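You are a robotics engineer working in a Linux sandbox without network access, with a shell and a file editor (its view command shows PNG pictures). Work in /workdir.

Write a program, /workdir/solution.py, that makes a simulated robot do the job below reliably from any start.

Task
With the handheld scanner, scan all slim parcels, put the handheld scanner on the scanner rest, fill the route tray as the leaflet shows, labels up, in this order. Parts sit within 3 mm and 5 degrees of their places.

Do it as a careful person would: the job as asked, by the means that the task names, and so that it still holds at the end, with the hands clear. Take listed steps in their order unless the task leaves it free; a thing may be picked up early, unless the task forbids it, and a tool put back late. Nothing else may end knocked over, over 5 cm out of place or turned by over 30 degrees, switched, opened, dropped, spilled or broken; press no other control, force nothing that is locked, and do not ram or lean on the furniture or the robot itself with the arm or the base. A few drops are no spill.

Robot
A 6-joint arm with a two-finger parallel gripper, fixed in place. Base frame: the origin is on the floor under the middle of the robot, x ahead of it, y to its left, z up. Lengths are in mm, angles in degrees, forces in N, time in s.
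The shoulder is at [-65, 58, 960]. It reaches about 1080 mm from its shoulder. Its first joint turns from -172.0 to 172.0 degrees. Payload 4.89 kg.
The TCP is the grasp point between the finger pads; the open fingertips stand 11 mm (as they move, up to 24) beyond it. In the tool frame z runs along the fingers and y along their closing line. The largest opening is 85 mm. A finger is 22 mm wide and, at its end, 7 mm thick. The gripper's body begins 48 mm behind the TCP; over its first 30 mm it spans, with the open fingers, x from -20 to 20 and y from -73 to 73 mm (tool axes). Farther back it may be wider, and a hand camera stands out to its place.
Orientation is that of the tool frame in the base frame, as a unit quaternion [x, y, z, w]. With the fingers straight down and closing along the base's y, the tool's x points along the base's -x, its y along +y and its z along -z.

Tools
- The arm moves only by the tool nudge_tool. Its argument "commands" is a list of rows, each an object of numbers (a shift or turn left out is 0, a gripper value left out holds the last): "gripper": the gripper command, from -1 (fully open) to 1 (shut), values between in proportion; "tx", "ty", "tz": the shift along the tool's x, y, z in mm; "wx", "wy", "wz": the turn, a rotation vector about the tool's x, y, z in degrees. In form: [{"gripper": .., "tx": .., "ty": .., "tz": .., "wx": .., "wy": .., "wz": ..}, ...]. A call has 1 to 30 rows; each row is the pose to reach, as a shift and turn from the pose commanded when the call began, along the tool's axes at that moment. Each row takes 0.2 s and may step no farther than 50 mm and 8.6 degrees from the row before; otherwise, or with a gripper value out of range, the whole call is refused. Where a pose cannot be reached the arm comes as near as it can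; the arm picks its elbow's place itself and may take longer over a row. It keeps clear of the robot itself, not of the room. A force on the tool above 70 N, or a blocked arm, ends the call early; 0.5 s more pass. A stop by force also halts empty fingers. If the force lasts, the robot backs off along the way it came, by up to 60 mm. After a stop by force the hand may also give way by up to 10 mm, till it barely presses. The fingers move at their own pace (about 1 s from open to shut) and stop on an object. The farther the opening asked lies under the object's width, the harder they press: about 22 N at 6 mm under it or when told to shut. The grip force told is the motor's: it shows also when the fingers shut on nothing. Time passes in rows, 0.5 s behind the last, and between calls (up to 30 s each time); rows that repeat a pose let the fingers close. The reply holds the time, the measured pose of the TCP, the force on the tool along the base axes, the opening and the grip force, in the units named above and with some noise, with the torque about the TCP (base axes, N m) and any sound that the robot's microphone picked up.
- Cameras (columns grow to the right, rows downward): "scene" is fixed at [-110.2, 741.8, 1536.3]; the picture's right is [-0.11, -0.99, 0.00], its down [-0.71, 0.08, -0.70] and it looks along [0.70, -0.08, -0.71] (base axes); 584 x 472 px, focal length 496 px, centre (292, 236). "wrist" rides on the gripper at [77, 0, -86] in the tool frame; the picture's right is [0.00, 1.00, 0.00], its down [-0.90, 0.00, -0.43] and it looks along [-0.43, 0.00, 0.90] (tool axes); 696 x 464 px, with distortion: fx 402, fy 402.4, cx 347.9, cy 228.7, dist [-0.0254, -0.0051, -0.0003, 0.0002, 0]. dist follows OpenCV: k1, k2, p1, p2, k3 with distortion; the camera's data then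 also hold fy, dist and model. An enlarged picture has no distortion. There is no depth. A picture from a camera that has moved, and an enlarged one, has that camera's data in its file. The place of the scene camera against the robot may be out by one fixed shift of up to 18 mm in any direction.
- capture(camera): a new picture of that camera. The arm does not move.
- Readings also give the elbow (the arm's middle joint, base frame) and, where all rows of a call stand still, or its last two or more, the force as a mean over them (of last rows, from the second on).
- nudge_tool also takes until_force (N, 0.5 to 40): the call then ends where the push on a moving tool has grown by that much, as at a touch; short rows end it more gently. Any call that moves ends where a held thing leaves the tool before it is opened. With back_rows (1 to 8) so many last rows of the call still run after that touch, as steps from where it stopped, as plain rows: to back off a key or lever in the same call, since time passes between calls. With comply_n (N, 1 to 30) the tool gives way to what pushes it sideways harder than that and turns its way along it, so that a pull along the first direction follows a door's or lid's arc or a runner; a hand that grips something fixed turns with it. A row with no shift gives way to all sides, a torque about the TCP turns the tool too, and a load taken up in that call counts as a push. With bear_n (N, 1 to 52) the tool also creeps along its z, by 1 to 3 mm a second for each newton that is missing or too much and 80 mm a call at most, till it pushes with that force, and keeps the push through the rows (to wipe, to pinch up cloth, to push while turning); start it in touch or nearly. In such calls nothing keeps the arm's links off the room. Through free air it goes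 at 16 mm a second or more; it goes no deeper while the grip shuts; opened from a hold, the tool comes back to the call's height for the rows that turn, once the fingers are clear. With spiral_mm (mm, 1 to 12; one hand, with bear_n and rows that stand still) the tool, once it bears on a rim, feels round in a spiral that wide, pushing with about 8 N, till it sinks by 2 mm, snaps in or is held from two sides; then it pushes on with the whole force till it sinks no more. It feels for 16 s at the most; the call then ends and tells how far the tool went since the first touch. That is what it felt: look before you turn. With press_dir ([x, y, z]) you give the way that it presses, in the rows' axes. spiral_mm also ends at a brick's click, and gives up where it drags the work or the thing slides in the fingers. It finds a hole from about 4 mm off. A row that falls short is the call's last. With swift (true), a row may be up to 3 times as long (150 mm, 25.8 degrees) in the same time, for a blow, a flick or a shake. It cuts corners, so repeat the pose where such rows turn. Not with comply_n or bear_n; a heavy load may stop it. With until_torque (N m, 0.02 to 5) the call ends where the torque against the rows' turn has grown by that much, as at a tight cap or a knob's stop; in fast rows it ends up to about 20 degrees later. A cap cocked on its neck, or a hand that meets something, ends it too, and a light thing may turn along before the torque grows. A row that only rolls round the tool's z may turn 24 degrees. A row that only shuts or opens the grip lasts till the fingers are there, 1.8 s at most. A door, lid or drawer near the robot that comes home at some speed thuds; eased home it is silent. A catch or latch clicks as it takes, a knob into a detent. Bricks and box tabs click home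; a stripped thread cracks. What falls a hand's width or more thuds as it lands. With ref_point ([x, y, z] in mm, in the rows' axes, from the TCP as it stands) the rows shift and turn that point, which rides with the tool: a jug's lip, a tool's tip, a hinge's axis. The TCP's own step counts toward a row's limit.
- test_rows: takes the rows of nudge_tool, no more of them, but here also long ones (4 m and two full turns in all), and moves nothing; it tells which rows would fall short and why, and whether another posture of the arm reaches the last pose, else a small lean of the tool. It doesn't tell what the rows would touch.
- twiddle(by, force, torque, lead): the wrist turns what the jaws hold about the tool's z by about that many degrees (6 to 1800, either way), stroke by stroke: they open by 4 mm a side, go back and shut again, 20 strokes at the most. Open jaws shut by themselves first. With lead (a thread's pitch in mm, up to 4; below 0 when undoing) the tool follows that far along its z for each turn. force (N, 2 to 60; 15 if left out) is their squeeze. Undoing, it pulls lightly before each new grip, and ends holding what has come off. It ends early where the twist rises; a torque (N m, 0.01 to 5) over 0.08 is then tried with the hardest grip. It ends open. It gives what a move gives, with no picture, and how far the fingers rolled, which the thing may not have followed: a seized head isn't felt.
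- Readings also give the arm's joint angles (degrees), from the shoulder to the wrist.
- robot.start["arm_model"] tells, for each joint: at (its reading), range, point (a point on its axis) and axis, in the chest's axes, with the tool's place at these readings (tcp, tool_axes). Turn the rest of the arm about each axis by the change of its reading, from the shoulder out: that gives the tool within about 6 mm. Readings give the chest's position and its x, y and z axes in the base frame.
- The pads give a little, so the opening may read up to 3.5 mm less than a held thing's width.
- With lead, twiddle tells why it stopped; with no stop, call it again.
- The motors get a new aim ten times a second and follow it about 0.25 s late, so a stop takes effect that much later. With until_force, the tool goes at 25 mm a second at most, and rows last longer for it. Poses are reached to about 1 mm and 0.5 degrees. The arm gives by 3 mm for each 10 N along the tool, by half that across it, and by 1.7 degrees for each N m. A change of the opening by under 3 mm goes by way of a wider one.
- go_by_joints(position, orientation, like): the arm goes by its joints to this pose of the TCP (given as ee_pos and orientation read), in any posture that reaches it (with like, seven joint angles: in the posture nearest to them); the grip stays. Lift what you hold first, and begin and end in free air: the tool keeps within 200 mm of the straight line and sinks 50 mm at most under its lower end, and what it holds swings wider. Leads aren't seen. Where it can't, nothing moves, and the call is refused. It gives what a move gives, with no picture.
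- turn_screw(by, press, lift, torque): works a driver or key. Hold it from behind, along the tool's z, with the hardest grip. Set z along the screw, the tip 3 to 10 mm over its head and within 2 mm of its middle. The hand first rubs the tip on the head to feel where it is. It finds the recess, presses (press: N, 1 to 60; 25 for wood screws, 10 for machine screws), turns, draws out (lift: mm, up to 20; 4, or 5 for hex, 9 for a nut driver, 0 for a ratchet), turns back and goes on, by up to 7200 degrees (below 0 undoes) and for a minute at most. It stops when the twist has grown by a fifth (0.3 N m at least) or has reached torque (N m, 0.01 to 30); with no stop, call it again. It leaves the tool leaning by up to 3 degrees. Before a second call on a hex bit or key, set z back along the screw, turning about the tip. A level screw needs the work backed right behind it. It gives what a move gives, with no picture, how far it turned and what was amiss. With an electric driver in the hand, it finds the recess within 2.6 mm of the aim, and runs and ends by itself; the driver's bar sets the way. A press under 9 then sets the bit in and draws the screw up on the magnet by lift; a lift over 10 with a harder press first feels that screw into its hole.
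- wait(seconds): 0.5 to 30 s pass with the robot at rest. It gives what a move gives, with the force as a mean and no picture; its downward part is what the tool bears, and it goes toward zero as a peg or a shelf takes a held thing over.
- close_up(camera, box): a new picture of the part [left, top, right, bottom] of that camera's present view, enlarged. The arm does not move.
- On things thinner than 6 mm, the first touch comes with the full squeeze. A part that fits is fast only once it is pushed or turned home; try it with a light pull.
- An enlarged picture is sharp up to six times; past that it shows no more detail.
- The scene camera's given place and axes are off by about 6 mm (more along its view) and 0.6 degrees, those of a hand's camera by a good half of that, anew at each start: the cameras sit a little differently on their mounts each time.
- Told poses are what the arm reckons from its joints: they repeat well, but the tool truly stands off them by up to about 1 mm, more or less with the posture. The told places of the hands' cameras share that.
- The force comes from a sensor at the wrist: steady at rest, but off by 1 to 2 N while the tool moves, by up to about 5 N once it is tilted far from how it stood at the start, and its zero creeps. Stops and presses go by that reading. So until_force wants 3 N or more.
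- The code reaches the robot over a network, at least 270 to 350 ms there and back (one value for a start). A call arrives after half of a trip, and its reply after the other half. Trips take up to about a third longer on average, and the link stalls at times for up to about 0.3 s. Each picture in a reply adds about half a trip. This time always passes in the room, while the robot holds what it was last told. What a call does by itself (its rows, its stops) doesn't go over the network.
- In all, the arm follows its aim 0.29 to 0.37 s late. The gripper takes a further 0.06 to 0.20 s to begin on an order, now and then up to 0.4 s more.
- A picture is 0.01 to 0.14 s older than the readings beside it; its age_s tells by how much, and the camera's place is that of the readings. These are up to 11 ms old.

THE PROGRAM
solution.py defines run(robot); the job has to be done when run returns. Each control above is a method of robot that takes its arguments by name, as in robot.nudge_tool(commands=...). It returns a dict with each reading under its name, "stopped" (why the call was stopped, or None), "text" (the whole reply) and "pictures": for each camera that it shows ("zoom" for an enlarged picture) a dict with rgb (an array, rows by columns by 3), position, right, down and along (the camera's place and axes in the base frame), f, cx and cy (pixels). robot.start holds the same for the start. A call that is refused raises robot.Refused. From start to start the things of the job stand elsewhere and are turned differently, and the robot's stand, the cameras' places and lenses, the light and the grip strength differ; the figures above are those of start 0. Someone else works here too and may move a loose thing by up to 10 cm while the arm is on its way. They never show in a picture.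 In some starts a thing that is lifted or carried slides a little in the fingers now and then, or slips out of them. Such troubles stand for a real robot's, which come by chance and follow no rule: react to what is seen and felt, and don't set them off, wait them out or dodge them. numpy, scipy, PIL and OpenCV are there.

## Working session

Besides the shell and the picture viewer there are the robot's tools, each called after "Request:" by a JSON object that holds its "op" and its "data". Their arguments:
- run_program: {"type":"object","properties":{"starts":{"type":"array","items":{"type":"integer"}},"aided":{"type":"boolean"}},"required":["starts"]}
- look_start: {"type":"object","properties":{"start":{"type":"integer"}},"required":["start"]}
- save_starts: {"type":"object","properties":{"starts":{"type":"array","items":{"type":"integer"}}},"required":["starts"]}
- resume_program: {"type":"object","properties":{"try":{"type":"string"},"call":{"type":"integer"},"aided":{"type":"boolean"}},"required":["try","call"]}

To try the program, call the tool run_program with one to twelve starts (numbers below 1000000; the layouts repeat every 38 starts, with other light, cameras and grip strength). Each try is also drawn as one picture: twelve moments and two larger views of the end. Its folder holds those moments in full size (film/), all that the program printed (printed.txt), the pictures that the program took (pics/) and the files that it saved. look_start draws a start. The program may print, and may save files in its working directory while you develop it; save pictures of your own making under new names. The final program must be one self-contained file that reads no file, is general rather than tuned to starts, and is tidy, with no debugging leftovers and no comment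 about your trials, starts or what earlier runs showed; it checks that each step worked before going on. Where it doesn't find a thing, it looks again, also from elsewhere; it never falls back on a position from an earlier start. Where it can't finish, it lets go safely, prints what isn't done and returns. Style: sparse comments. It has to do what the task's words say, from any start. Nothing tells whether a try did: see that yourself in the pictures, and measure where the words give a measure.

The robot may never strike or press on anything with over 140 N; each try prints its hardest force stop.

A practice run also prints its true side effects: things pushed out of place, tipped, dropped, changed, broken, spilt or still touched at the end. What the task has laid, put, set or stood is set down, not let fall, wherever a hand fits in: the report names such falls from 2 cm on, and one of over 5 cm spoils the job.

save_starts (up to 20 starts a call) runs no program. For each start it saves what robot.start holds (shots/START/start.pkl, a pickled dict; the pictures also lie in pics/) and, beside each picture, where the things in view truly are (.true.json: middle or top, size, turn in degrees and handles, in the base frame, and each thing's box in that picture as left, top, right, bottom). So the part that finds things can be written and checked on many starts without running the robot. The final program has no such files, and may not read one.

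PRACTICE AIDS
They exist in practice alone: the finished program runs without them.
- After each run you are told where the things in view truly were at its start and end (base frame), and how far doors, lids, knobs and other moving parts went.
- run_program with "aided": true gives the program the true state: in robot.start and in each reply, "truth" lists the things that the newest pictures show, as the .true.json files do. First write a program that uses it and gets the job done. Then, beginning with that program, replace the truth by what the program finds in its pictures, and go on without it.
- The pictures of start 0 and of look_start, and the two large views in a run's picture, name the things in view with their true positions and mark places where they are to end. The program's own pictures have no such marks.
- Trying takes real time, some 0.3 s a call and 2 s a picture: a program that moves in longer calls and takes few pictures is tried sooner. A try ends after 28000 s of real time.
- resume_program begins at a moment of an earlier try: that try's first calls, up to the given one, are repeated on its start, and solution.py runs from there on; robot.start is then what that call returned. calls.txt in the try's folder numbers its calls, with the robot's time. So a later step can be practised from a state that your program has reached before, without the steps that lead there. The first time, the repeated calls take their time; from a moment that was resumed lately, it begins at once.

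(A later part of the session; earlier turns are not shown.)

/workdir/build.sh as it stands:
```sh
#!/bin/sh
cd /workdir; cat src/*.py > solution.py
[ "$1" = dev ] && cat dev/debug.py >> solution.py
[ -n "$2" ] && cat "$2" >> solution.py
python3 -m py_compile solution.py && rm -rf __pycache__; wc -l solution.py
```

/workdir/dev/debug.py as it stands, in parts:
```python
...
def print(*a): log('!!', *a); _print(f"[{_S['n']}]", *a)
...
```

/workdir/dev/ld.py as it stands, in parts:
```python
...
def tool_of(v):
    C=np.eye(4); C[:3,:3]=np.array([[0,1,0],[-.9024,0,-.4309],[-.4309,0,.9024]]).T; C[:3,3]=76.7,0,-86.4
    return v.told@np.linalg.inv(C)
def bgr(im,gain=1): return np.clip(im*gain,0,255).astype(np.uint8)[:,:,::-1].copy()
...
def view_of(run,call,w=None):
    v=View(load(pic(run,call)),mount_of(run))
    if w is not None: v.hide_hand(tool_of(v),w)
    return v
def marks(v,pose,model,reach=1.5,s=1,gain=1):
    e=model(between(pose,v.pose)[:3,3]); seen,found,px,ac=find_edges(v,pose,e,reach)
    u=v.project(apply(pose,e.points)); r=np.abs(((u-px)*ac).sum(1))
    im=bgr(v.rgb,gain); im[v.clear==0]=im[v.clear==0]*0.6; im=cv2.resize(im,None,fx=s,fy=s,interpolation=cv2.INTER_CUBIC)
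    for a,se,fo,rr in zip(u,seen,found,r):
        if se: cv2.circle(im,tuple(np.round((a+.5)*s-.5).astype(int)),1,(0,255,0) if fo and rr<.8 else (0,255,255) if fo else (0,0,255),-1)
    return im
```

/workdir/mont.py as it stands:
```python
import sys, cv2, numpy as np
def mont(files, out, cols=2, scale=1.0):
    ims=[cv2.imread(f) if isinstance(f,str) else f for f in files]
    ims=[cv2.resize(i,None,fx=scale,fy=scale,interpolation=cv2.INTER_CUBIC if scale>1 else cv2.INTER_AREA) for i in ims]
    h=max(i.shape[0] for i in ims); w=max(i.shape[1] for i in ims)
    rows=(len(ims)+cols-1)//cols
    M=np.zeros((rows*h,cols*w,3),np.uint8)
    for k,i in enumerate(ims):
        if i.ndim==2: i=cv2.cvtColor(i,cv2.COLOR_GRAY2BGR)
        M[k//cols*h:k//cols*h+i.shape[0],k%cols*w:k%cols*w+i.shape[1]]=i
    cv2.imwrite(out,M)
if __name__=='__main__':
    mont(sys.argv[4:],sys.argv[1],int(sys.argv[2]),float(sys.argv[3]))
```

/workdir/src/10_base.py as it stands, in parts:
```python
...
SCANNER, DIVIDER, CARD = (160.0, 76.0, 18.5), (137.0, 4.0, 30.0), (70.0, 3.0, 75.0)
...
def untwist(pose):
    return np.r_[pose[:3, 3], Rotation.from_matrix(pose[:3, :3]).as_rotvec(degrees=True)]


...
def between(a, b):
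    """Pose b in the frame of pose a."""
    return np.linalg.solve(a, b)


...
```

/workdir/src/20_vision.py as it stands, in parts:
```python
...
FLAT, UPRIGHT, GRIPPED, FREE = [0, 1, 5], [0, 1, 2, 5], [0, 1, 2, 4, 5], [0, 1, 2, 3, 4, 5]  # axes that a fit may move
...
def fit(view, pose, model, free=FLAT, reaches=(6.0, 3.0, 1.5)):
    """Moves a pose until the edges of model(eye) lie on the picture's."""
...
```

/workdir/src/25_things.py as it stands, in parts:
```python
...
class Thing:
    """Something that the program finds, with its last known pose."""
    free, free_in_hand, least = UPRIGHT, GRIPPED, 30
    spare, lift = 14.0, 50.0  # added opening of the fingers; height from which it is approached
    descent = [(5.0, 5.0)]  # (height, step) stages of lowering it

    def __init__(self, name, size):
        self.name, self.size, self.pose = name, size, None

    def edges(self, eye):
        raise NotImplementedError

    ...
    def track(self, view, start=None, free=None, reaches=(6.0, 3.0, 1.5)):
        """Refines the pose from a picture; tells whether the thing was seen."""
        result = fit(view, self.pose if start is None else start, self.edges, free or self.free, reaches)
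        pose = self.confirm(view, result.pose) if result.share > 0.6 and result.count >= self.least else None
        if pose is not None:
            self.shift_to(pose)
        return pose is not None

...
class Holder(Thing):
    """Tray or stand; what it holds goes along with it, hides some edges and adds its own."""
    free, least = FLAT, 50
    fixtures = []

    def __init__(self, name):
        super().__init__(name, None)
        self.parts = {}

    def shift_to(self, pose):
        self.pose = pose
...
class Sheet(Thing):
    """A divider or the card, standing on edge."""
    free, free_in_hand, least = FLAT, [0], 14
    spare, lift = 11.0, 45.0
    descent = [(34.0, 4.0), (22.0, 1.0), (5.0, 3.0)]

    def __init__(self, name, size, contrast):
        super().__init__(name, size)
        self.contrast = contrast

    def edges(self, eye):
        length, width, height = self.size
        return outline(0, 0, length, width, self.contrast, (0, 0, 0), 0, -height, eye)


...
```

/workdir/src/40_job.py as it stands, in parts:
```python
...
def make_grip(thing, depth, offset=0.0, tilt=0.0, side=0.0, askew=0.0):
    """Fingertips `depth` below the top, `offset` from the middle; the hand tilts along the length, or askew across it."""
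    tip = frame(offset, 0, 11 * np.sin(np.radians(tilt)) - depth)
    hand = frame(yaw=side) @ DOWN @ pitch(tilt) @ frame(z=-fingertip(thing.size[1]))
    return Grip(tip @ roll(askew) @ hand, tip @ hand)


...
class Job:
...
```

```bash
cd /workdir; cat src/40_job.py; cat dev/debug.py dev/ld.py
```

```text
# ---------------------------------------------------------------- the job

Grip = namedtuple("Grip", "closing holding")  # the tool in the thing's frame, before and after it is lifted
CRUISE = DESK + 90
ATTEMPTS = 5


def make_grip(thing, depth, offset=0.0, tilt=0.0, side=0.0, askew=0.0):
    """Fingertips `depth` below the top, `offset` from the middle; the hand tilts along the length, or askew across it."""
    tip = frame(offset, 0, 11 * np.sin(np.radians(tilt)) - depth)
    hand = frame(yaw=side) @ DOWN @ pitch(tilt) @ frame(z=-fingertip(thing.size[1]))
    return Grip(tip @ roll(askew) @ hand, tip @ hand)


def grips_for(thing, depths, offsets, tilts, askews=(0,)):
    """All these grips from both sides, the plainest first."""
    options = sorted(product(depths, offsets, tilts, (0, 180), askews), key=lambda o: (
        (depths[0] - o[0]) / 3 + abs(o[1]) / 10 + abs(o[2] - tilts[0]) / 12 + abs(o[4]) / 2.5))
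    return [make_grip(thing, *option) for option in options]


class Job:
    def __init__(self, robot):
        self.robot, self.arm = robot, Arm(robot)
        self.tray, self.stand = Tray("route tray"), Stand("stand")
        self.scanner = Scanner("scanner", SCANNER)
        self.dividers = [Sheet(f"divider {n + 1}", DIVIDER, (0.3, 0.3, 0.9)) for n in range(len(SLOTS))]
        self.card = Sheet("route card", CARD, (0.75, -0.6, -0.2))
        self.parcels = [Parcel(code) for code in PARCELS]
        self.stand.parts = {divider: frame(*spot, DIVIDER[2]) for divider, spot in zip(self.dividers, DIVIDER_RACK)}
        self.stand.parts[self.card] = frame(*CARD_RACK, CARD[2])
        self.load = self.held = self.origin = None

    # -------- getting about

    def travel(self, goal):
        """Goes high enough and by way of the tray's middle line, away from what stands at the back."""
        arm, ends = self.arm, []
        if near(arm.pose, goal, 30, 10):
            return arm.move(goal)
        hanging = hand_points(arm.opening)
        if self.load:
            hanging = np.vstack([hanging, apply(self.held, self.load.hull())])
        for pose in (arm.pose, goal):
            behind = max(0.0, between(self.tray.pose, pose)[1, 3])
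            rise = max(0.0, CRUISE - apply(pose, hanging)[:, 2].min())
            ends.append(frame(*(-behind * self.tray.pose[:2, 1]), rise) @ pose)
        arm.move(*swing(*ends), goal, step=30.0)

    def tool_for(self, pose):
        return pose @ np.linalg.inv(self.held)

    def view_over(self, spot, height=340.0):
        """A wide view of the desk round a point given in the tray's frame."""
        goal = self.tray.pose @ frame(spot[0], min(spot[1], 40) - height / 4, height, 90) @ DOWN
        self.travel(drawn_in(goal))
        view = self.arm.view()
        if self.load:
            view.hide(apply(self.arm.pose @ self.held, self.load.hull()))
        return view

    # -------- finding

    def holder_of(self, thing):
        return next((holder for holder in (self.tray, self.stand) if thing in holder.parts), None)

    def locate(self, thing, hint=None):
        """Looks for a thing where it was last seen or is to be expected, then all over the desk."""
        if isinstance(thing, Sheet):
            return self.locate(self.holder_of(thing) or self.stand)
        hint = between(self.tray.pose, thing.pose)[:2, 3] if hint is None else np.array(hint, float)
        others = sorted(product(range(-400, 401, 200), (-60, 40)), key=lambda spot: np.linalg.norm(spot - hint))
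        for spot in [hint] + others:
            view = self.view_over(spot)
            if any(thing.find(view, around, 220) for around in self.planes(thing, spot)):
                return view
        raise Trouble(f"the {thing.name} was not found")

    def planes(self, thing, spot):
        """The levels at which a thing's frame may lie round a spot."""
        levels = {self.tray: [TRAY_FLOOR], self.stand: [BOARD_TOP], self.scanner: [BOARD_TOP + REST[2], DESK + 22]}
        return [self.tray.pose @ frame(*spot, level - TRAY_FLOOR) for level in levels.get(thing) or [DESK + 4 + thing.size[2]]]

    def find_tray(self):
        for _ in range(3):
            scene = View(self.robot.capture(camera="scene")["pictures"]["scene"])
            for _, pose in self.tray.candidates(scene, frame(550, 350, TRAY_FLOOR), 600, range(0, 180, 6))[:3]:
                outward = pose[:2, 3] - ARM_ROOT[:2]
                if not 350 < np.linalg.norm(outward) < 1000:
                    continue
                self.tray.pose = pose if outward @ pose[:2, 1] > 0 else pose @ frame(yaw=180)
                view = self.view_over((0, 0), 390)
                if self.tray.find(view, self.tray.pose, 200, FREE):
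                    self.tray.pose = self.tray.facing(view, self.tray.pose)
                    return
        raise Trouble("the route tray was not found")

    def calibrate_camera(self):
        """Finds the tray and, from four views of it, how the camera really sits on the hand."""
        for _ in range(3):
            self.find_tray()
            views, poses = [], []
            for turn, x in ((-140, -40), (-50, 40), (50, -40), (140, 40)):
                above = self.tray.pose @ frame(x, -20, 170) @ DOWN
                self.travel(drawn_in(frame(*above[:3, 3], posture(above)[1] + turn) @ DOWN))
                views.append(self.arm.view())
                start = next((pose for _, pose in self.tray.candidates(views[-1], self.tray.pose, 30)), self.tray.pose)
                poses.append(fit(views[-1], start, self.tray.edges, FREE, (10.0, 5.0, 3.0)).pose)
            mount, pose = calibrate(views, poses, self.tray.pose, self.tray.labels())
            checks = [fit(view, pose, self.tray.edges) for view in views]
            if all(check.share > 0.6 and near(check.pose, pose, 1.5, 0.5) for check in checks):
                self.arm.mount, self.tray.pose = mount, pose
                return
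        raise Trouble("the hand camera could not be calibrated")

    def survey(self):
        self.calibrate_camera()
        spot, view = (-330, 0), None
        for parcel in self.parcels:
            if view is None or not parcel.find(view, self.planes(parcel, spot)[0], 220):
                view = self.locate(parcel, spot)
        view = self.locate(self.stand, (350, -30))
        rest = self.stand.pose @ frame(*REST)
        if not self.scanner.find(view, rest, 60):
            self.locate(self.scanner, between(self.tray.pose, rest)[:2, 3])

    # -------- taking and setting down

    def solids(self, without):
        things = [self.scanner, self.card, *self.dividers, *self.parcels]
        return ([(thing.pose, thing.size) for thing in things if thing is not without]
                + [(holder.pose @ place, size) for holder in (self.tray, self.stand) for place, size in holder.fixtures])

    def choose(self, thing, grips, holder, places):
        """The first grip and place that the arm reaches with the hand clear of the other things."""
        hand, solids = hand_points(min(thing.size[1] + thing.spare, FULL_OPENING)), self.solids(thing)
        for margin, place, grip in product((2.5, 0.0), places, grips):
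            tools = (thing.pose @ grip.closing, holder.pose @ place @ grip.holding)
            if all(reachable(raised(tool, up)) for tool in tools for up in (thing.lift, 0)):
                points = np.vstack([apply(tool, hand) for tool in tools])
                if all(box_distance(points, *solid).min() > margin for solid in solids):
                    return grip, place
        raise Trouble("no grip is within reach")

    def pick(self, thing, grips, holder, places):
        """Takes a thing such that it can be set on one of the places; returns that place."""
        arm = self.arm
        for _ in range(4):
            planned = thing.pose
            grip, place = self.choose(thing, grips, holder, places)
            self.travel(raised(planned @ grip.closing, thing.lift))
            arm.grip(thing.size[1] + thing.spare)
            view, source = arm.view(), self.holder_of(thing)
            if isinstance(thing, Sheet) and not (source and source.track(view)) or not thing.track(view):
                self.locate(thing)
            elif near(planned, thing.pose, 10, 5):
                break
        else:
            raise Trouble("it is not where it was seen")
        aimed = thing.pose
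        goal = aimed @ grip.closing
        hover = raised(goal, thing.lift)
        arm.settle(hover)
        if arm.feel(goal, 5.0, 5.0) > 2.5 or not thing.track(arm.view()) or not near(aimed, thing.pose, 4, 4):
            arm.move(hover)
            raise Trouble("the fingers did not get round it")
        arm.grip(0)
        if source:
            del source.parts[thing]
        self.load, self.origin = thing, arm.pose
        self.held = np.linalg.inv(grip.holding) @ frame(between(aimed, thing.pose)[0, 3])
        arm.move(raised(arm.pose, 6), hover, step=12)
        self.check_hold()
        return place

    def check_hold(self):
        """Measures how the load sits in the fingers; returns the view of what lies round it."""
        arm, thing = self.arm, self.load
        view = arm.view()
        if arm.opening < thing.size[1] - 6 or not thing.track(view, arm.pose @ self.held, thing.free_in_hand, (10, 5, 3, 1.5)):
            raise Trouble("it has slipped")
        self.held = between(arm.pose, thing.pose)
        view.hide(apply(thing.pose, thing.hull()))
        return view

    def set_down(self, holder, place):
        arm, thing = self.arm, self.load
        for _ in range(4):
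            self.travel(raised(self.tool_for(holder.pose @ place), thing.lift))
            if not holder.track(self.check_hold()):
                self.locate(holder)
            elif near(arm.pose, raised(self.tool_for(holder.pose @ place), thing.lift), 15, 5):
                break
        else:
            raise Trouble(f"the {holder.name} is not where it was seen")
        target = holder.pose @ place
        hover = raised(self.tool_for(target), thing.lift)
        arm.settle(hover)
        for height, step in thing.descent:
            if arm.feel(self.tool_for(target @ frame(z=height)), step) > 2.5:
                arm.move(hover, step=10)
                raise Trouble("it met something on the way down")
        below = self.tool_for(target @ frame(z=-6))
        if arm.feel(below, 1.0) > 6.5:
            arm.feel(below, 1.0, 9.0)
        arm.grip(thing.size[1] + thing.spare)
        self.load, thing.pose = None, target
        arm.move(raised(arm.pose, 20), hover, step=15)

    def sits(self, thing, holder, place):
        """Looks whether a thing lies on its place, and notes where it lies."""
        view = self.arm.view()
        if not thing.track(view):
            raise Trouble("it is not seen in its place")
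        view.hide(apply(thing.pose, thing.hull()))
        holder.track(view)
        holder.parts[thing] = between(holder.pose, thing.pose)
        return near(place, holder.parts[thing], 2.0, 2.5)

    def put_back(self):
        """Lowers the load where it was taken from, however it hangs in the fingers."""
        arm, hover = self.arm, raised(self.origin, self.load.lift)
        self.travel(hover)
        arm.settle(hover)
        arm.feel(raised(self.origin, -2), 2.0, 8.0)
        arm.grip(self.load.size[1] + self.load.spare)
        arm.move(hover, step=15)

    def recover(self, thing, trouble):
        """After a hitch: goes on with the load if it is still held, or else looks for it."""
        print(f"{thing.name}: {trouble}")
        arm = self.arm
        if self.load:
            try:
                self.check_hold()
                return
            except Trouble:
                if arm.opening > thing.size[1] - 6 and not isinstance(thing, Sheet):
                    self.put_back()
                thing.pose, self.load = arm.pose @ self.held, None
                arm.grip(FULL_OPENING)
        self.locate(thing)

    def put(self, thing, grips, holder, places):
        place = places[0]
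        for _ in range(ATTEMPTS):
            try:
                if not self.load:
                    place = self.pick(thing, grips, holder, places)
                self.set_down(holder, place)
                if self.sits(thing, holder, place):
                    return
            except Trouble as trouble:
                self.recover(thing, trouble)
        raise Trouble(f"the {thing.name} could not be put in its place")

    # -------- the steps

    def body_grips(self):
        return grips_for(self.scanner, (16,), (-15,), (0, 15, 30))

    def aim_at(self, parcel):
        """Brings the beam down on a label, flat at first so that it reads no other; returns the code read."""
        label, along_row = parcel.pose[:3, 3], yaw_of(self.tray.pose) + 180
        for (slope, distance), turn in product(((52, 120), (47, 160), (43, 200), (41, 250)), (0, -30, -55, -75)):
            poses = [frame(*label, along_row + turn) @ pitch(angle) @ frame(-distance - SCANNER[0] / 2, 0, 9)
                     for angle in np.linspace(20, slope, 4)]
            if all(reachable(self.tool_for(pose)) for pose in poses):
                self.travel(self.tool_for(poses[0]))
                self.arm.move(*map(self.tool_for, poses[1:]), step=20)
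                view = self.arm.view()
                self.scanner.track(view, self.arm.pose @ self.held, GRIPPED)
                return self.scanner.shown_code(view)
        raise Trouble("its label is out of reach")

    def scan_parcels(self):
        """The side keys give one read for each grip. The scanner is regripped in the empty tray,
        whose wall keeps the beam off the labels of other parcels."""
        scanner, parking = self.scanner, frame(*PARKING)
        self.put(scanner, self.body_grips(), self.tray, [parking])
        waiting = list(self.parcels)
        for _ in range(3 * len(waiting)):
            parcel = waiting[0]
            try:
                if not self.load:
                    self.pick(scanner, [make_grip(scanner, 16, 17, 35, 180)], self.tray, [parking])
                code = self.aim_at(parcel)
                waiting = [other for other in waiting if other.code != code]
                self.set_down(self.tray, parking)
                if code != parcel.code:
                    self.locate(parcel)
            except Trouble as trouble:
                self.recover(scanner, trouble)
                self.put(scanner, self.body_grips(), self.tray, [parking])
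            if not waiting:
                return
        raise Trouble("not scanned: " + ", ".join(parcel.code for parcel in waiting))

    def return_scanner(self):
        self.put(self.scanner, self.body_grips(), self.stand, [frame(*REST)])

    def insert_dividers(self):
        for divider, slot in zip(self.dividers, SLOTS):
            grips = grips_for(divider, (15,), (0, -15, 15, -30, 30), (20, 35))
            self.put(divider, grips, self.tray, [frame(*slot, DIVIDER[2], turn) for turn in (0, 180)])

    def insert_card(self):
        middle = CARD[2] - TRAY_DEPTH / 2
        places = [frame(*POCKET, TRAY_DEPTH / 2) @ roll(lean) @ frame(z=middle) for lean in range(8)]
        self.put(self.card, grips_for(self.card, (22,), (0,), (20, 35)), self.tray, places)

    def place_parcels(self):
        for parcel in self.parcels:
            depth = min(24, parcel.size[2] - TRAY_DEPTH - 4)
            grips = grips_for(parcel, (depth, depth - 4), (0, -12, 12, -24, 24), (0, 12, 24, 35), (0, -4, 4, -8, 8, -12, 12))
            self.put(parcel, grips, self.tray, [frame(*parcel.kind.cell, parcel.size[2], turn) for turn in (0, 180)])


def run(robot):
    job = Job(robot)
    steps = [("find the things", job.survey), ("scan the parcels", job.scan_parcels),
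             ("put the scanner on its rest", job.return_scanner), ("insert the dividers", job.insert_dividers),
             ("insert the route card", job.insert_card), ("put the parcels in the tray", job.place_parcels)]
    for number, (_, step) in enumerate(steps):
        try:
            step()
        except (Trouble, robot.Refused) as trouble:
            print(f"Stopped: {trouble}. Not done: " + "; ".join(name for name, _ in steps[number:]) + ".")
            return
    job.view_over((0, 0))


# ================= development only =================
import time as _time
np.set_printoptions(precision=2, suppress=True, linewidth=200)
_S = dict(clock=0, truth={}, n=-2, shots=0)
_print = print
_log = open('log.txt', 'w')
def log(*a): _print(*a, file=_log, flush=True)
def print(*a): log('!!', *a); _print(f"[{_S['n']}]", *a)
_View = View.__init__
def _vinit(self, picture, mount=np.eye(4)):
    _S['n'] += 1; _View(self, picture, mount)
View.__init__ = _vinit
_take = Arm.take
def take(self, reply):
    _S['clock'] = reply['clock']; _S['n'] += 1; _S['reply'] = reply
    if reply['stopped']: log(f"      [{_S['n']} t={reply['clock']:.0f}] STOP {reply['stopped'][:52]} F={np.array(reply['wrist_force'])}")
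    for l in reply['text'].split('\n'):
        if 'heard' in l and 'click' not in l or 'short' in l: log(f"      [{_S['n']} t={reply['clock']:.0f}] {l}")
    return _take(self, reply)
Arm.take = take
def _xyz(T): return np.r_[T[:3, 3], yaw_of(T)]
_fit = fit
def fit(view, pose, model, free=FLAT, reaches=(6.0, 3.0, 1.5)):
    r = _fit(view, pose, model, free, reaches); _S['fit'] = r; return r
_track = Thing.track
def track(self, view, start=None, free=None, reaches=(6.0, 3.0, 1.5)):
    p0 = self.pose if start is None else start
    ok = _track(self, view, start, free, reaches); r = _S['fit']
    log(f"    [{_S['n']}] track {self.name} {'ok' if ok else 'FAIL'} d={untwist(between(p0, r.pose))} share={r.share:.2f} n={r.count} at {_xyz(r.pose)}")
    return ok
Thing.track = track
_feel = Arm.feel
def feel(self, goal, step, force=4.0):
    d = _feel(self, goal, step, force)
    log(f"    [{_S['n']}] feel step {step} left {between(frame(*goal[:3,3]), self.pose)[:3,3]} F={np.array(_S['reply']['wrist_force'])} w={self.opening}")
    return d
Arm.feel = feel
_grip = Arm.grip
def grip(self, opening):
    _grip(self, opening)
    if opening == 0: log(f"    [{_S['n']}] shut w={self.opening} f={_S['reply']['finger_force']}")
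Arm.grip = grip
def _wrap(cls, name, show):
    f = getattr(cls, name)
    def g(self, *a, **k):
        r = f(self, *a, **k); log(f"  [{_S['n']} t={_S['clock']:.0f}] {name}: {show(self, a, r)}"); return r
    setattr(cls, name, g)
_wrap(Job, 'calibrate_camera', lambda s, a, r: f"{untwist(s.arm.mount)} tray {_xyz(s.tray.pose)}")
_wrap(Job, 'choose', lambda s, a, r: f"{a[0].name} grip {r[0].closing[:3,3]} z {r[0].closing[:3,2]} x {r[0].closing[0,0]:.1f} place {untwist(r[1])}")
_wrap(Job, 'aim_at', lambda s, a, r: f"{a[0].code} -> {r}")
_wrap(Job, 'sits', lambda s, a, r: f"{a[0].name} {r} {untwist(between(a[2], a[1].parts[a[0]]))}")
import json, glob, pickle, sys, time
sys.path.insert(0,'/workdir')
from mont import mont
for _f in sorted(glob.glob('/workdir/src/*.py')): exec(open(_f).read())
np.set_printoptions(precision=2,suppress=True,linewidth=200)
def load(path):
    d=json.load(open(path[:-4]+'.json')); d={k:(np.array(v) if isinstance(v,list) else v) for k,v in d.items()}
    d['rgb']=cv2.imread(path)[:,:,::-1].copy(); return d
def xyz(T): return np.r_[T[:3,3],yaw_of(T)]
def tool_of(v):
    C=np.eye(4); C[:3,:3]=np.array([[0,1,0],[-.9024,0,-.4309],[-.4309,0,.9024]]).T; C[:3,3]=76.7,0,-86.4
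    return v.told@np.linalg.inv(C)
def bgr(im,gain=1): return np.clip(im*gain,0,255).astype(np.uint8)[:,:,::-1].copy()
def overlay(v,items,s=1):
    im=bgr(v.rgb); im[v.clear==0]//=2
    im=cv2.resize(im,None,fx=s,fy=s,interpolation=cv2.INTER_CUBIC)
    for T,model in items:
        for u in (v.project(apply(T,model(between(T,v.pose)[:3,3]).points))+.5)*s-.5:
            cv2.circle(im,(int(round(u[0])),int(round(u[1]))),1 if s>1 else 0,(0,0,255),-1)
    return im
def truths(s): return json.load(open(f'/workdir/shots/{s}/pics/000_scene.true.json'))['things']
def pic(run,call):
    "the picture file taken by a call"
    D=glob.glob(f'/workdir/runs/{run:03d}_*')[0]
    caps=[int(l.split()[0]) for l in open(D+'/calls.txt') if 'capture' in l or 'close_up' in l]
    fs=sorted(f for f in glob.glob(D+'/pics/*.png') if not f.split('/')[-1].startswith('000'))
    fs.sort(key=lambda f:int(f.split('/')[-1].split('_')[0]))
    return fs[caps.index(call)]
def mount_of(run):
    import re
    l=[l for l in open(glob.glob(f'/workdir/runs/{run:03d}_*')[0]+'/log.txt') if 'calibrate_camera' in l][0]
    return twist([float(x) for x in re.findall(r': \[(.*?)\]',l)[0].split()])
def view_of(run,call,w=None):
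    v=View(load(pic(run,call)),mount_of(run))
    if w is not None: v.hide_hand(tool_of(v),w)
    return v
def marks(v,pose,model,reach=1.5,s=1,gain=1):
    e=model(between(pose,v.pose)[:3,3]); seen,found,px,ac=find_edges(v,pose,e,reach)
    u=v.project(apply(pose,e.points)); r=np.abs(((u-px)*ac).sum(1))
    im=bgr(v.rgb,gain); im[v.clear==0]=im[v.clear==0]*0.6; im=cv2.resize(im,None,fx=s,fy=s,interpolation=cv2.INTER_CUBIC)
    for a,se,fo,rr in zip(u,seen,found,r):
        if se: cv2.circle(im,tuple(np.round((a+.5)*s-.5).astype(int)),1,(0,255,0) if fo and rr<.8 else (0,255,255) if fo else (0,0,255),-1)
    return im
```

```bash
cd /workdir; cat runs/016*/log.txt | tail -70; ls runs/016*/ runs/016*/pics | head -40; cat dev/t.py
```

```text
  [230 t=484] choose: divider 1 grip [ 8.36  0.   11.73] z [-0.34  0.   -0.94] x -0.9 place [-72.  38.  30.   0.   0.   0.]
    [235] track stand FAIL d=[  8.99 -17.34   0.     0.    -0.   -11.51] share=0.01 n=5 at [1002.37  -92.5   759.   -105.12]
    [235] track stand FAIL d=[-16.35   7.09   0.     0.    -0.     7.29] share=0.02 n=8 at [1060.4   -26.1   759.    -81.32]
    [235] track stand FAIL d=[ 2.34 -1.27  0.    0.   -0.    2.18] share=0.00 n=0 at [1022.88  -60.72  759.    -86.42]
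    [235] track stand FAIL d=[-30.02  30.92   0.     0.    -0.    17.58] share=0.00 n=0 at [1074.63  -42.09  759.    -71.03]
    [235] track stand ok d=[-0.17 -0.19  0.    0.    0.   -2.88] share=0.90 n=521 at [838.91 142.2  759.   -46.48]
  [235 t=497] choose: divider 1 grip [ 8.36  0.   11.73] z [-0.34  0.   -0.94] x -0.9 place [-72.  38.  30.   0.   0.   0.]
    [240] track stand FAIL d=[ 0.12 -0.55  0.    0.   -0.   -1.18] share=0.02 n=9 at [1014.76  -79.43  759.    -94.79]
    [240] track stand FAIL d=[-15.37  17.18   0.     0.    -0.     8.8 ] share=0.00 n=0 at [1063.38  -66.96  759.    -84.81]
    [240] track stand FAIL d=[ 0.71 -7.02  0.    0.   -0.   -1.41] share=0.00 n=0 at [1026.72  -54.    759.    -90.02]
    [240] track stand ok d=[ 0.21 -0.2   0.    0.    0.   -2.89] share=0.89 n=522 at [838.93 141.91 759.   -46.5 ]
  [240 t=509] choose: divider 1 grip [ 8.36  0.   11.73] z [-0.34  0.   -0.94] x -0.9 place [-72.  38.  30.   0.   0.   0.]
    [245] track stand FAIL d=[-2.28 -0.07  0.    0.   -0.   -3.45] share=0.02 n=11 at [1010.11  -82.02  759.    -97.06]
    [245] track stand FAIL d=[-11.    11.11   0.     0.    -0.     6.9 ] share=0.00 n=0 at [1046.77  -75.59  759.    -86.71]
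    [245] track stand FAIL d=[-6.   -0.51  0.    0.   -0.    1.13] share=0.02 n=9 at [1023.08  -47.67  759.    -87.47]
    [245] track stand ok d=[ 0.19  0.14  0.    0.    0.   -2.89] share=0.91 n=530 at [839.16 141.88 759.   -46.5 ]
!! divider 1: it is not where it was seen
    [247] track stand FAIL d=[ 3.33 -7.1   0.    0.   -0.   -4.99] share=0.01 n=8 at [1007.96  -87.52  759.    -98.6 ]
    [247] track stand FAIL d=[ 0.41  0.89  0.    0.   -0.    2.46] share=0.00 n=0 at [1022.68  -60.48  759.    -91.14]
    [247] track stand FAIL d=[-39.69  35.23   0.     0.    -0.    20.14] share=0.00 n=0 at [1077.55  -53.81  759.    -73.46]
    [247] track stand FAIL d=[-0.07  5.65  0.    0.   -0.    1.09] share=0.00 n=0 at [1052.73  -56.88  759.    -92.51]
    [247] track stand FAIL d=[  6.95 -11.84   0.     0.    -0.    -5.51] share=0.00 n=0 at [1060.8   -56.62  759.    -89.12]
    [247] track stand ok d=[-0.12 -0.08  0.    0.    0.   -2.87] share=0.89 n=532 at [839.02 141.9  759.   -46.47]
  [247 t=524] choose: divider 1 grip [ 8.36  0.   11.73] z [-0.34  0.   -0.94] x -0.9 place [-72.  38.  30.   0.   0.   0.]
    [252] track stand FAIL d=[ 2.68 -0.92  0.    0.   -0.    0.46] share=0.02 n=11 at [1015.6   -62.29  759.    -93.14]
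    [252] track stand FAIL d=[ 5.88  1.05  0.    0.   -0.   -1.25] share=0.00 n=0 at [1042.95  -57.2   759.    -94.86]
    [252] track stand FAIL d=[-0.62 -0.2   0.    0.   -0.    0.03] share=0.00 n=0 at [1059.09  -72.19  759.    -88.57]
    [252] track stand ok d=[-0.17  0.01  0.    0.    0.   -2.87] share=0.90 n=526 at [838.9  142.03 759.   -46.48]
  [252 t=537] choose: divider 1 grip [ 8.36  0.   11.73] z [-0.34  0.   -0.94] x -0.9 place [-72.  38.  30.   0.   0.   0.]
    [257] track stand FAIL d=[ 3.77 -1.03  0.    0.   -0.   -0.56] share=0.01 n=8 at [1014.68  -73.23  759.    -94.17]
    [257] track stand FAIL d=[-29.15  21.21   0.     0.    -0.    20.02] share=0.01 n=7 at [1064.2   -38.35  759.    -73.58]
    [257] track stand FAIL d=[-3.18 -0.77  0.    0.   -0.    2.1 ] share=0.00 n=0 at [1062.85  -49.39  759.    -86.51]
    [257] track stand ok d=[ 0.11  0.05  0.    0.    0.   -2.89] share=0.91 n=527 at [839.01 141.99 759.   -46.49]
  [257 t=549] choose: divider 1 grip [ 8.36  0.   11.73] z [-0.34  0.   -0.94] x -0.9 place [-72.  38.  30.   0.   0.   0.]
    [262] track stand FAIL d=[-4.16 -3.53  0.    0.   -0.   -1.22] share=0.01 n=8 at [1028.4   -56.16  759.    -94.82]
    [262] track stand FAIL d=[-1.9   3.13  0.    0.   -0.    1.65] share=0.00 n=0 at [1033.33  -83.78  759.    -91.96]
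    [262] track stand ok d=[-0.09 -0.12  0.    0.    0.   -2.87] share=0.90 n=532 at [838.86 141.97 759.   -46.48]
  [262 t=561] choose: divider 1 grip [ 8.36  0.   11.73] z [-0.34  0.   -0.94] x -0.9 place [-72.  38.  30.   0.   0.   0.]
    [267] track stand FAIL d=[-2.36  0.88  0.    0.   -0.    3.14] share=0.00 n=0 at [1027.23  -62.93  759.    -90.46]
    [267] track stand ok d=[-0.03 -0.16  0.    0.    0.   -2.87] share=0.89 n=518 at [838.74 141.87 759.   -46.48]
!! divider 1: it is not where it was seen
    [269] track stand FAIL d=[ 1.52  0.73  0.    0.   -0.    0.26] share=0.00 n=0 at [1019.56  -65.3   759.    -88.34]
    [269] track stand FAIL d=[-9.74 10.18  0.    0.   -0.    6.65] share=0.00 n=0 at [1063.6   -47.97  759.    -81.96]
    [269] track stand FAIL d=[ 4.93 -7.89  0.    0.   -0.   -5.55] share=0.00 n=0 at [1006.33  -94.06  759.    -99.15]
    [269] track stand ok d=[ 0.21  0.17  0.    0.    0.   -2.87] share=0.91 n=544 at [839.01 141.85 759.   -46.48]
  [269 t=576] choose: divider 1 grip [ 8.36  0.   11.73] z [-0.34  0.   -0.94] x -0.9 place [-72.  38.  30.   0.   0.   0.]
    [274] track stand FAIL d=[-11.55  20.4    0.     0.    -0.     8.83] share=0.00 n=0 at [1059.42  -61.3   759.    -79.78]
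    [274] track stand ok d=[-0.08  0.24  0.    0.    0.   -2.87] share=0.90 n=525 at [839.12 142.07 759.   -46.47]
  [274 t=588] choose: divider 1 grip [ 8.36  0.   11.73] z [-0.34  0.   -0.94] x -0.9 place [-72.  38.  30.   0.   0.   0.]
    [279] track stand FAIL d=[ 3.28  0.72  0.    0.   -0.   -0.81] share=0.01 n=6 at [1016.36  -77.79  759.    -94.42]
    [279] track stand FAIL d=[10.27 -6.74  0.    0.   -0.   -3.94] share=0.00 n=0 at [1035.    -60.91  759.    -97.55]
    [279] track stand FAIL d=[-5.7   8.61  0.    0.   -0.    3.98] share=0.00 n=0 at [1054.74  -71.2   759.    -89.63]
    [279] track stand ok d=[ 0.06 -0.25  0.    0.    0.   -2.89] share=0.89 n=518 at [838.99 141.85 759.   -46.49]
  [279 t=601] choose: divider 1 grip [ 8.36  0.   11.73] z [-0.34  0.   -0.94] x -0.9 place [-72.  38.  30.   0.   0.   0.]
    [284] track stand FAIL d=[  4.73 -10.62   0.     0.    -0.    -3.12] share=0.02 n=11 at [1009.81  -79.07  759.    -96.72]
    [284] track stand FAIL d=[ 3.34 -2.64  0.    0.   -0.    1.28] share=0.01 n=8 at [1024.43  -53.54  759.    -92.32]
    [284] track stand FAIL d=[ 16.49 -19.66   0.     0.    -0.   -11.53] share=0.01 n=7 at [1044.41  -64.7   759.   -100.14]
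    [284] track stand FAIL d=[-15.54  14.47   0.     0.    -0.     7.05] share=0.00 n=0 at [1060.13  -76.95  759.    -86.56]
    [284] track stand FAIL d=[  9.65 -15.7    0.     0.    -0.    -6.91] share=0.00 n=0 at [1048.82  -82.76  759.    -95.52]
    [284] track stand ok d=[-0.04  0.19  0.    0.    0.   -2.87] share=0.90 n=529 at [839.09 142.01 759.   -46.47]
  [284 t=613] choose: divider 1 grip [ 8.36  0.   11.73] z [-0.34  0.   -0.94] x -0.9 place [-72.  38.  30.   0.   0.   0.]
    [289] track stand FAIL d=[-5.14 -1.44  0.    0.   -0.   -0.93] share=0.01 n=6 at [1015.65  -54.34  759.    -94.54]
    [289] track stand FAIL d=[-14.39  17.27   0.     0.    -0.    10.26] share=0.00 n=0 at [1061.29  -58.25  759.    -78.34]
    [289] track stand FAIL d=[-3.44  2.83  0.    0.   -0.    2.1 ] share=0.00 n=0 at [1084.65  -48.38  759.    -81.51]
    [289] track stand ok d=[-0.07 -0.09  0.    0.    0.   -2.87] share=0.92 n=533 at [838.98 142.   759.   -46.47]
!! divider 1: it is not where it was seen
    [291] track stand FAIL d=[-0.2  -4.44  0.    0.   -0.    0.6 ] share=0.02 n=10 at [1012.23  -59.1   759.    -93.01]
    [291] track stand FAIL d=[ 2.69 -3.59  0.    0.   -0.   -3.64] share=0.00 n=0 at [1016.    -92.29  759.    -97.25]
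    [291] track stand ok d=[ 0.02 -0.07  0.    0.    0.   -2.86] share=0.89 n=529 at [838.95 141.94 759.   -46.47]
!! Stopped: the divider 1 could not be put in its place. Not done: insert the dividers; insert the route card; put the parcels in the tray.
runs/016_start2/:
calls.txt
film
film.png
log.txt
pics
printed.txt
solution.py

runs/016_start2/pics:
000_scene.json
000_scene.png
000_wrist.json
000_wrist.png
001_scene.json
001_scene.png
003_wrist.json
003_wrist.png
008_wrist.json
008_wrist.png
011_wrist.json
011_wrist.png
015_wrist.json
015_wrist.png
018_wrist.json
018_wrist.png
021_wrist.json
021_wrist.png
025_wrist.json
025_wrist.png
029_wrist.json
029_wrist.png
034_wrist.json
034_wrist.png
037_wrist.json
037_wrist.png
040_wrist.json
040_wrist.png
051_wrist.json
051_wrist.png
exec(open('dev/ld.py').read())
st=Stand('s'); sc=Scanner('sc',SCANNER)
dv=[Sheet('d',DIVIDER,(.3,.3,.9)) for _ in range(4)]
for d,p in zip(dv,DIVIDER_RACK): st.parts[d]=frame(*p,30)
cd=Sheet('c',CARD,(.75,-.6,-.2)); st.parts[cd]=frame(*CARD_RACK,75)
ims=[]
v=view_of(16,182,74); v.hide(apply(frame(889.3,66.07,877.86,43.51),sc.hull())); ims.append(marks(v,frame(839.74,141.43,759,-46.45),st.edges))
v=view_of(16,189,85); v.hide(apply(frame(888.86,63.31,828.5,43.58),sc.hull())); ims.append(marks(v,frame(838.96,141.82,759,-46.43),st.edges))
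v=view_of(16,192,15); ims.append(marks(v,frame(739.98,130.29,789,-46.46),dv[0].edges))
v=view_of(16,199,4); ims.append(marks(v,frame(739.9,129.98,833.29,-46.33),dv[0].edges))
mont(ims,'tmp/a.png',2,1.1)
```

View /workdir/start0/pics/000_scene.png

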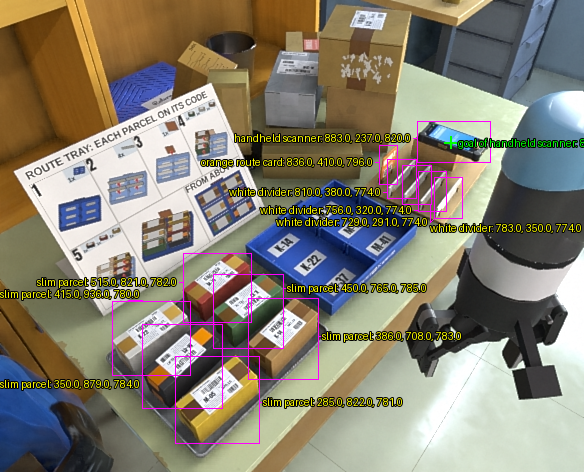

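```bash
cd /workdir; cat > dev/t.py <<'EOF'
exec(open('dev/ld.py').read())
dv=Sheet('d',DIVIDER,(.3,.3,.9))
v=view_of(16,199,4); T=tool_of(v)
g=make_grip(dv,15,0,20,0)
P=T@np.linalg.inv(g.holding)
ims=[]
for free in ([0],[0,1],[0,1,5]):
    r=fit(v,P,dv.edges,free,(10,5,3,1.5)); print(free,untwist(between(P,r.pose)),r.share,r.count)
ims.append(marks(v,r.pose,dv.edges,s=2)[:, 400:1000])
ims.append(cv2.resize(bgr(v.rgb),None,fx=2,fy=2,interpolation=cv2.INTER_CUBIC)[:,400:1000])
mont(ims,'tmp/a.png',2,1)
EOF
python3 dev/t.py
```

```text
[0] [-0.05 -0.    0.    0.    0.    0.  ] 0.5641025641025641 22
[0, 1] [-0.05  0.03  0.    0.    0.    0.  ] 0.6923076923076923 27
[0, 1, 5] [-0.04 -0.7   0.    0.   -0.   -0.93] 0.6410256410256411 25
```

View /workdir/tmp/a.png

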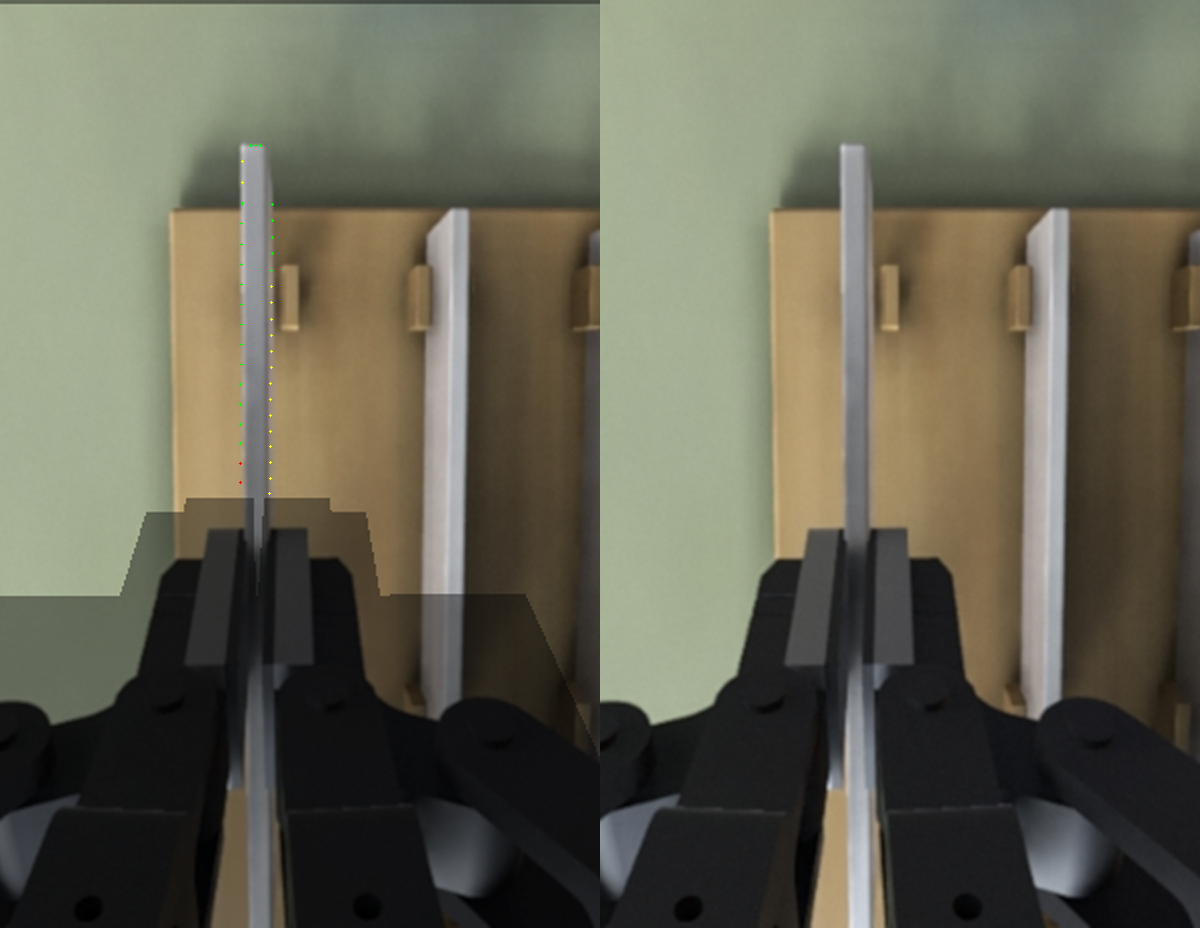

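```bash
cd /workdir; python3 - <<'EOF'
import re
p='src/25_things.py'; s=open(p).read()
s=s.replace("free, free_in_hand, least = UPRIGHT, GRIPPED, 30\n","free, free_in_hand = UPRIGHT, GRIPPED\n    least = (0.6, 30)  # share and number of edge points that have to match\n")
s=s.replace("if result.share > 0.6 and result.count >= self.least else None","if result.share > self.least[0] and result.count >= self.least[1] else None")
s=s.replace("free, least = FLAT, 50","free, least = FLAT, (0.6, 50)")
s=s.replace("free, free_in_hand, least = FLAT, [0], 14","free, free_in_hand, least = FLAT, [0], (0.35, 8)")
open(p,'w').write(s)
EOF
cat > dev/noscan.py <<'EOF'
Job.scan_parcels = lambda self: None
Job.return_scanner = lambda self: None
ATTEMPTS = 2
EOF
./build.sh dev dev/noscan.py
```

```text
1028 solution.py
```

Request:
{"op": "run_program", "data": {"starts": [2], "aided": true}}

```text
start 2: the program ran to its end; ended at 175 s after 78 calls; force stops 0; side effects: none; picture: runs/017_start2/film.png
truly, at the start (base frame, mm): handheld scanner middle [889.0, 64.0, 820.0], turned -47.0 degrees; scanner rest top [889.0, 64.0, 810.0], turned -47.0 degrees; slim parcel middle [386.0, 566.0, 783.0], turned -46.0 degrees; slim parcel middle [415.0, 794.0, 780.0], turned -51.0 degrees; slim parcel middle [450.0, 623.0, 785.0], turned 129.0 degrees; slim parcel middle [285.0, 681.0, 781.0], turned -52.0 degrees; slim parcel middle [515.0, 680.0, 782.0], turned -47.0 degrees; slim parcel middle [350.0, 737.0, 784.0], turned 134.0 degrees; white divider middle [740.0, 130.0, 774.0], turned -47.0 degrees; white divider middle [769.0, 158.0, 774.0], turned -47.0 degrees; white divider middle [798.0, 185.0, 774.0], turned -47.0 degrees; white divider middle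 [827.0, 213.0, 774.0], turned -47.0 degrees; orange route card middle [856.0, 240.0, 796.0], turned -47.0 degrees; grey inbound tray middle [400.0, 680.0, 756.0], turned -49.0 degrees
truly, at the end (base frame, mm): handheld scanner middle [889.0, 64.0, 820.0], turned -47.0 degrees; scanner rest top [889.0, 64.0, 810.0], turned -47.0 degrees; slim parcel middle [386.0, 566.0, 783.0], turned -46.0 degrees; slim parcel middle [415.0, 794.0, 780.0], turned -51.0 degrees; slim parcel middle [450.0, 623.0, 785.0], turned 129.0 degrees; slim parcel middle [285.0, 681.0, 781.0], turned -52.0 degrees; slim parcel middle [515.0, 680.0, 782.0], turned -47.0 degrees; slim parcel middle [350.0, 737.0, 784.0], turned 134.0 degrees; white divider middle [606.0, 518.0, 771.0], turned -49.0 degrees; white divider middle [767.0, 160.0, 774.0], turned -47.0 degrees; white divider middle [798.0, 185.0, 774.0], turned -47.0 degrees; white divider middle [827.0, 213.0, 774.0], turned -47.0 degrees; orange route card middle [856.0, 240.0, 796.0], turned -47.0 degrees; front scan key middle [846.0, 23.0, 829.0], slid to -0.0 (shut 0.0, open 1.0); left scan key middle [872.0, 99.0, 820.0], slid to -0.0 (shut 0.0, open 1.0); wooden parts stand middle [839.0, 141.0, 780.0], turned -47.0 degrees
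truly, parts that move: front scan key slides from 0 (shut) to 1 (open) mm: -0 at the start, -0 to -0 on the way, -0 at the end; left scan key slides from 0 (shut) to 1 (open) mm: -0 at the start, -0 to -0 on the way, -0 at the end
[50] divider 2: it has slipped
[76] divider 2: it is not where it was seen
[78] Stopped: the divider 2 could not be put in its place. Not done: insert the dividers; insert the route card; put the parcels in the tray.
```

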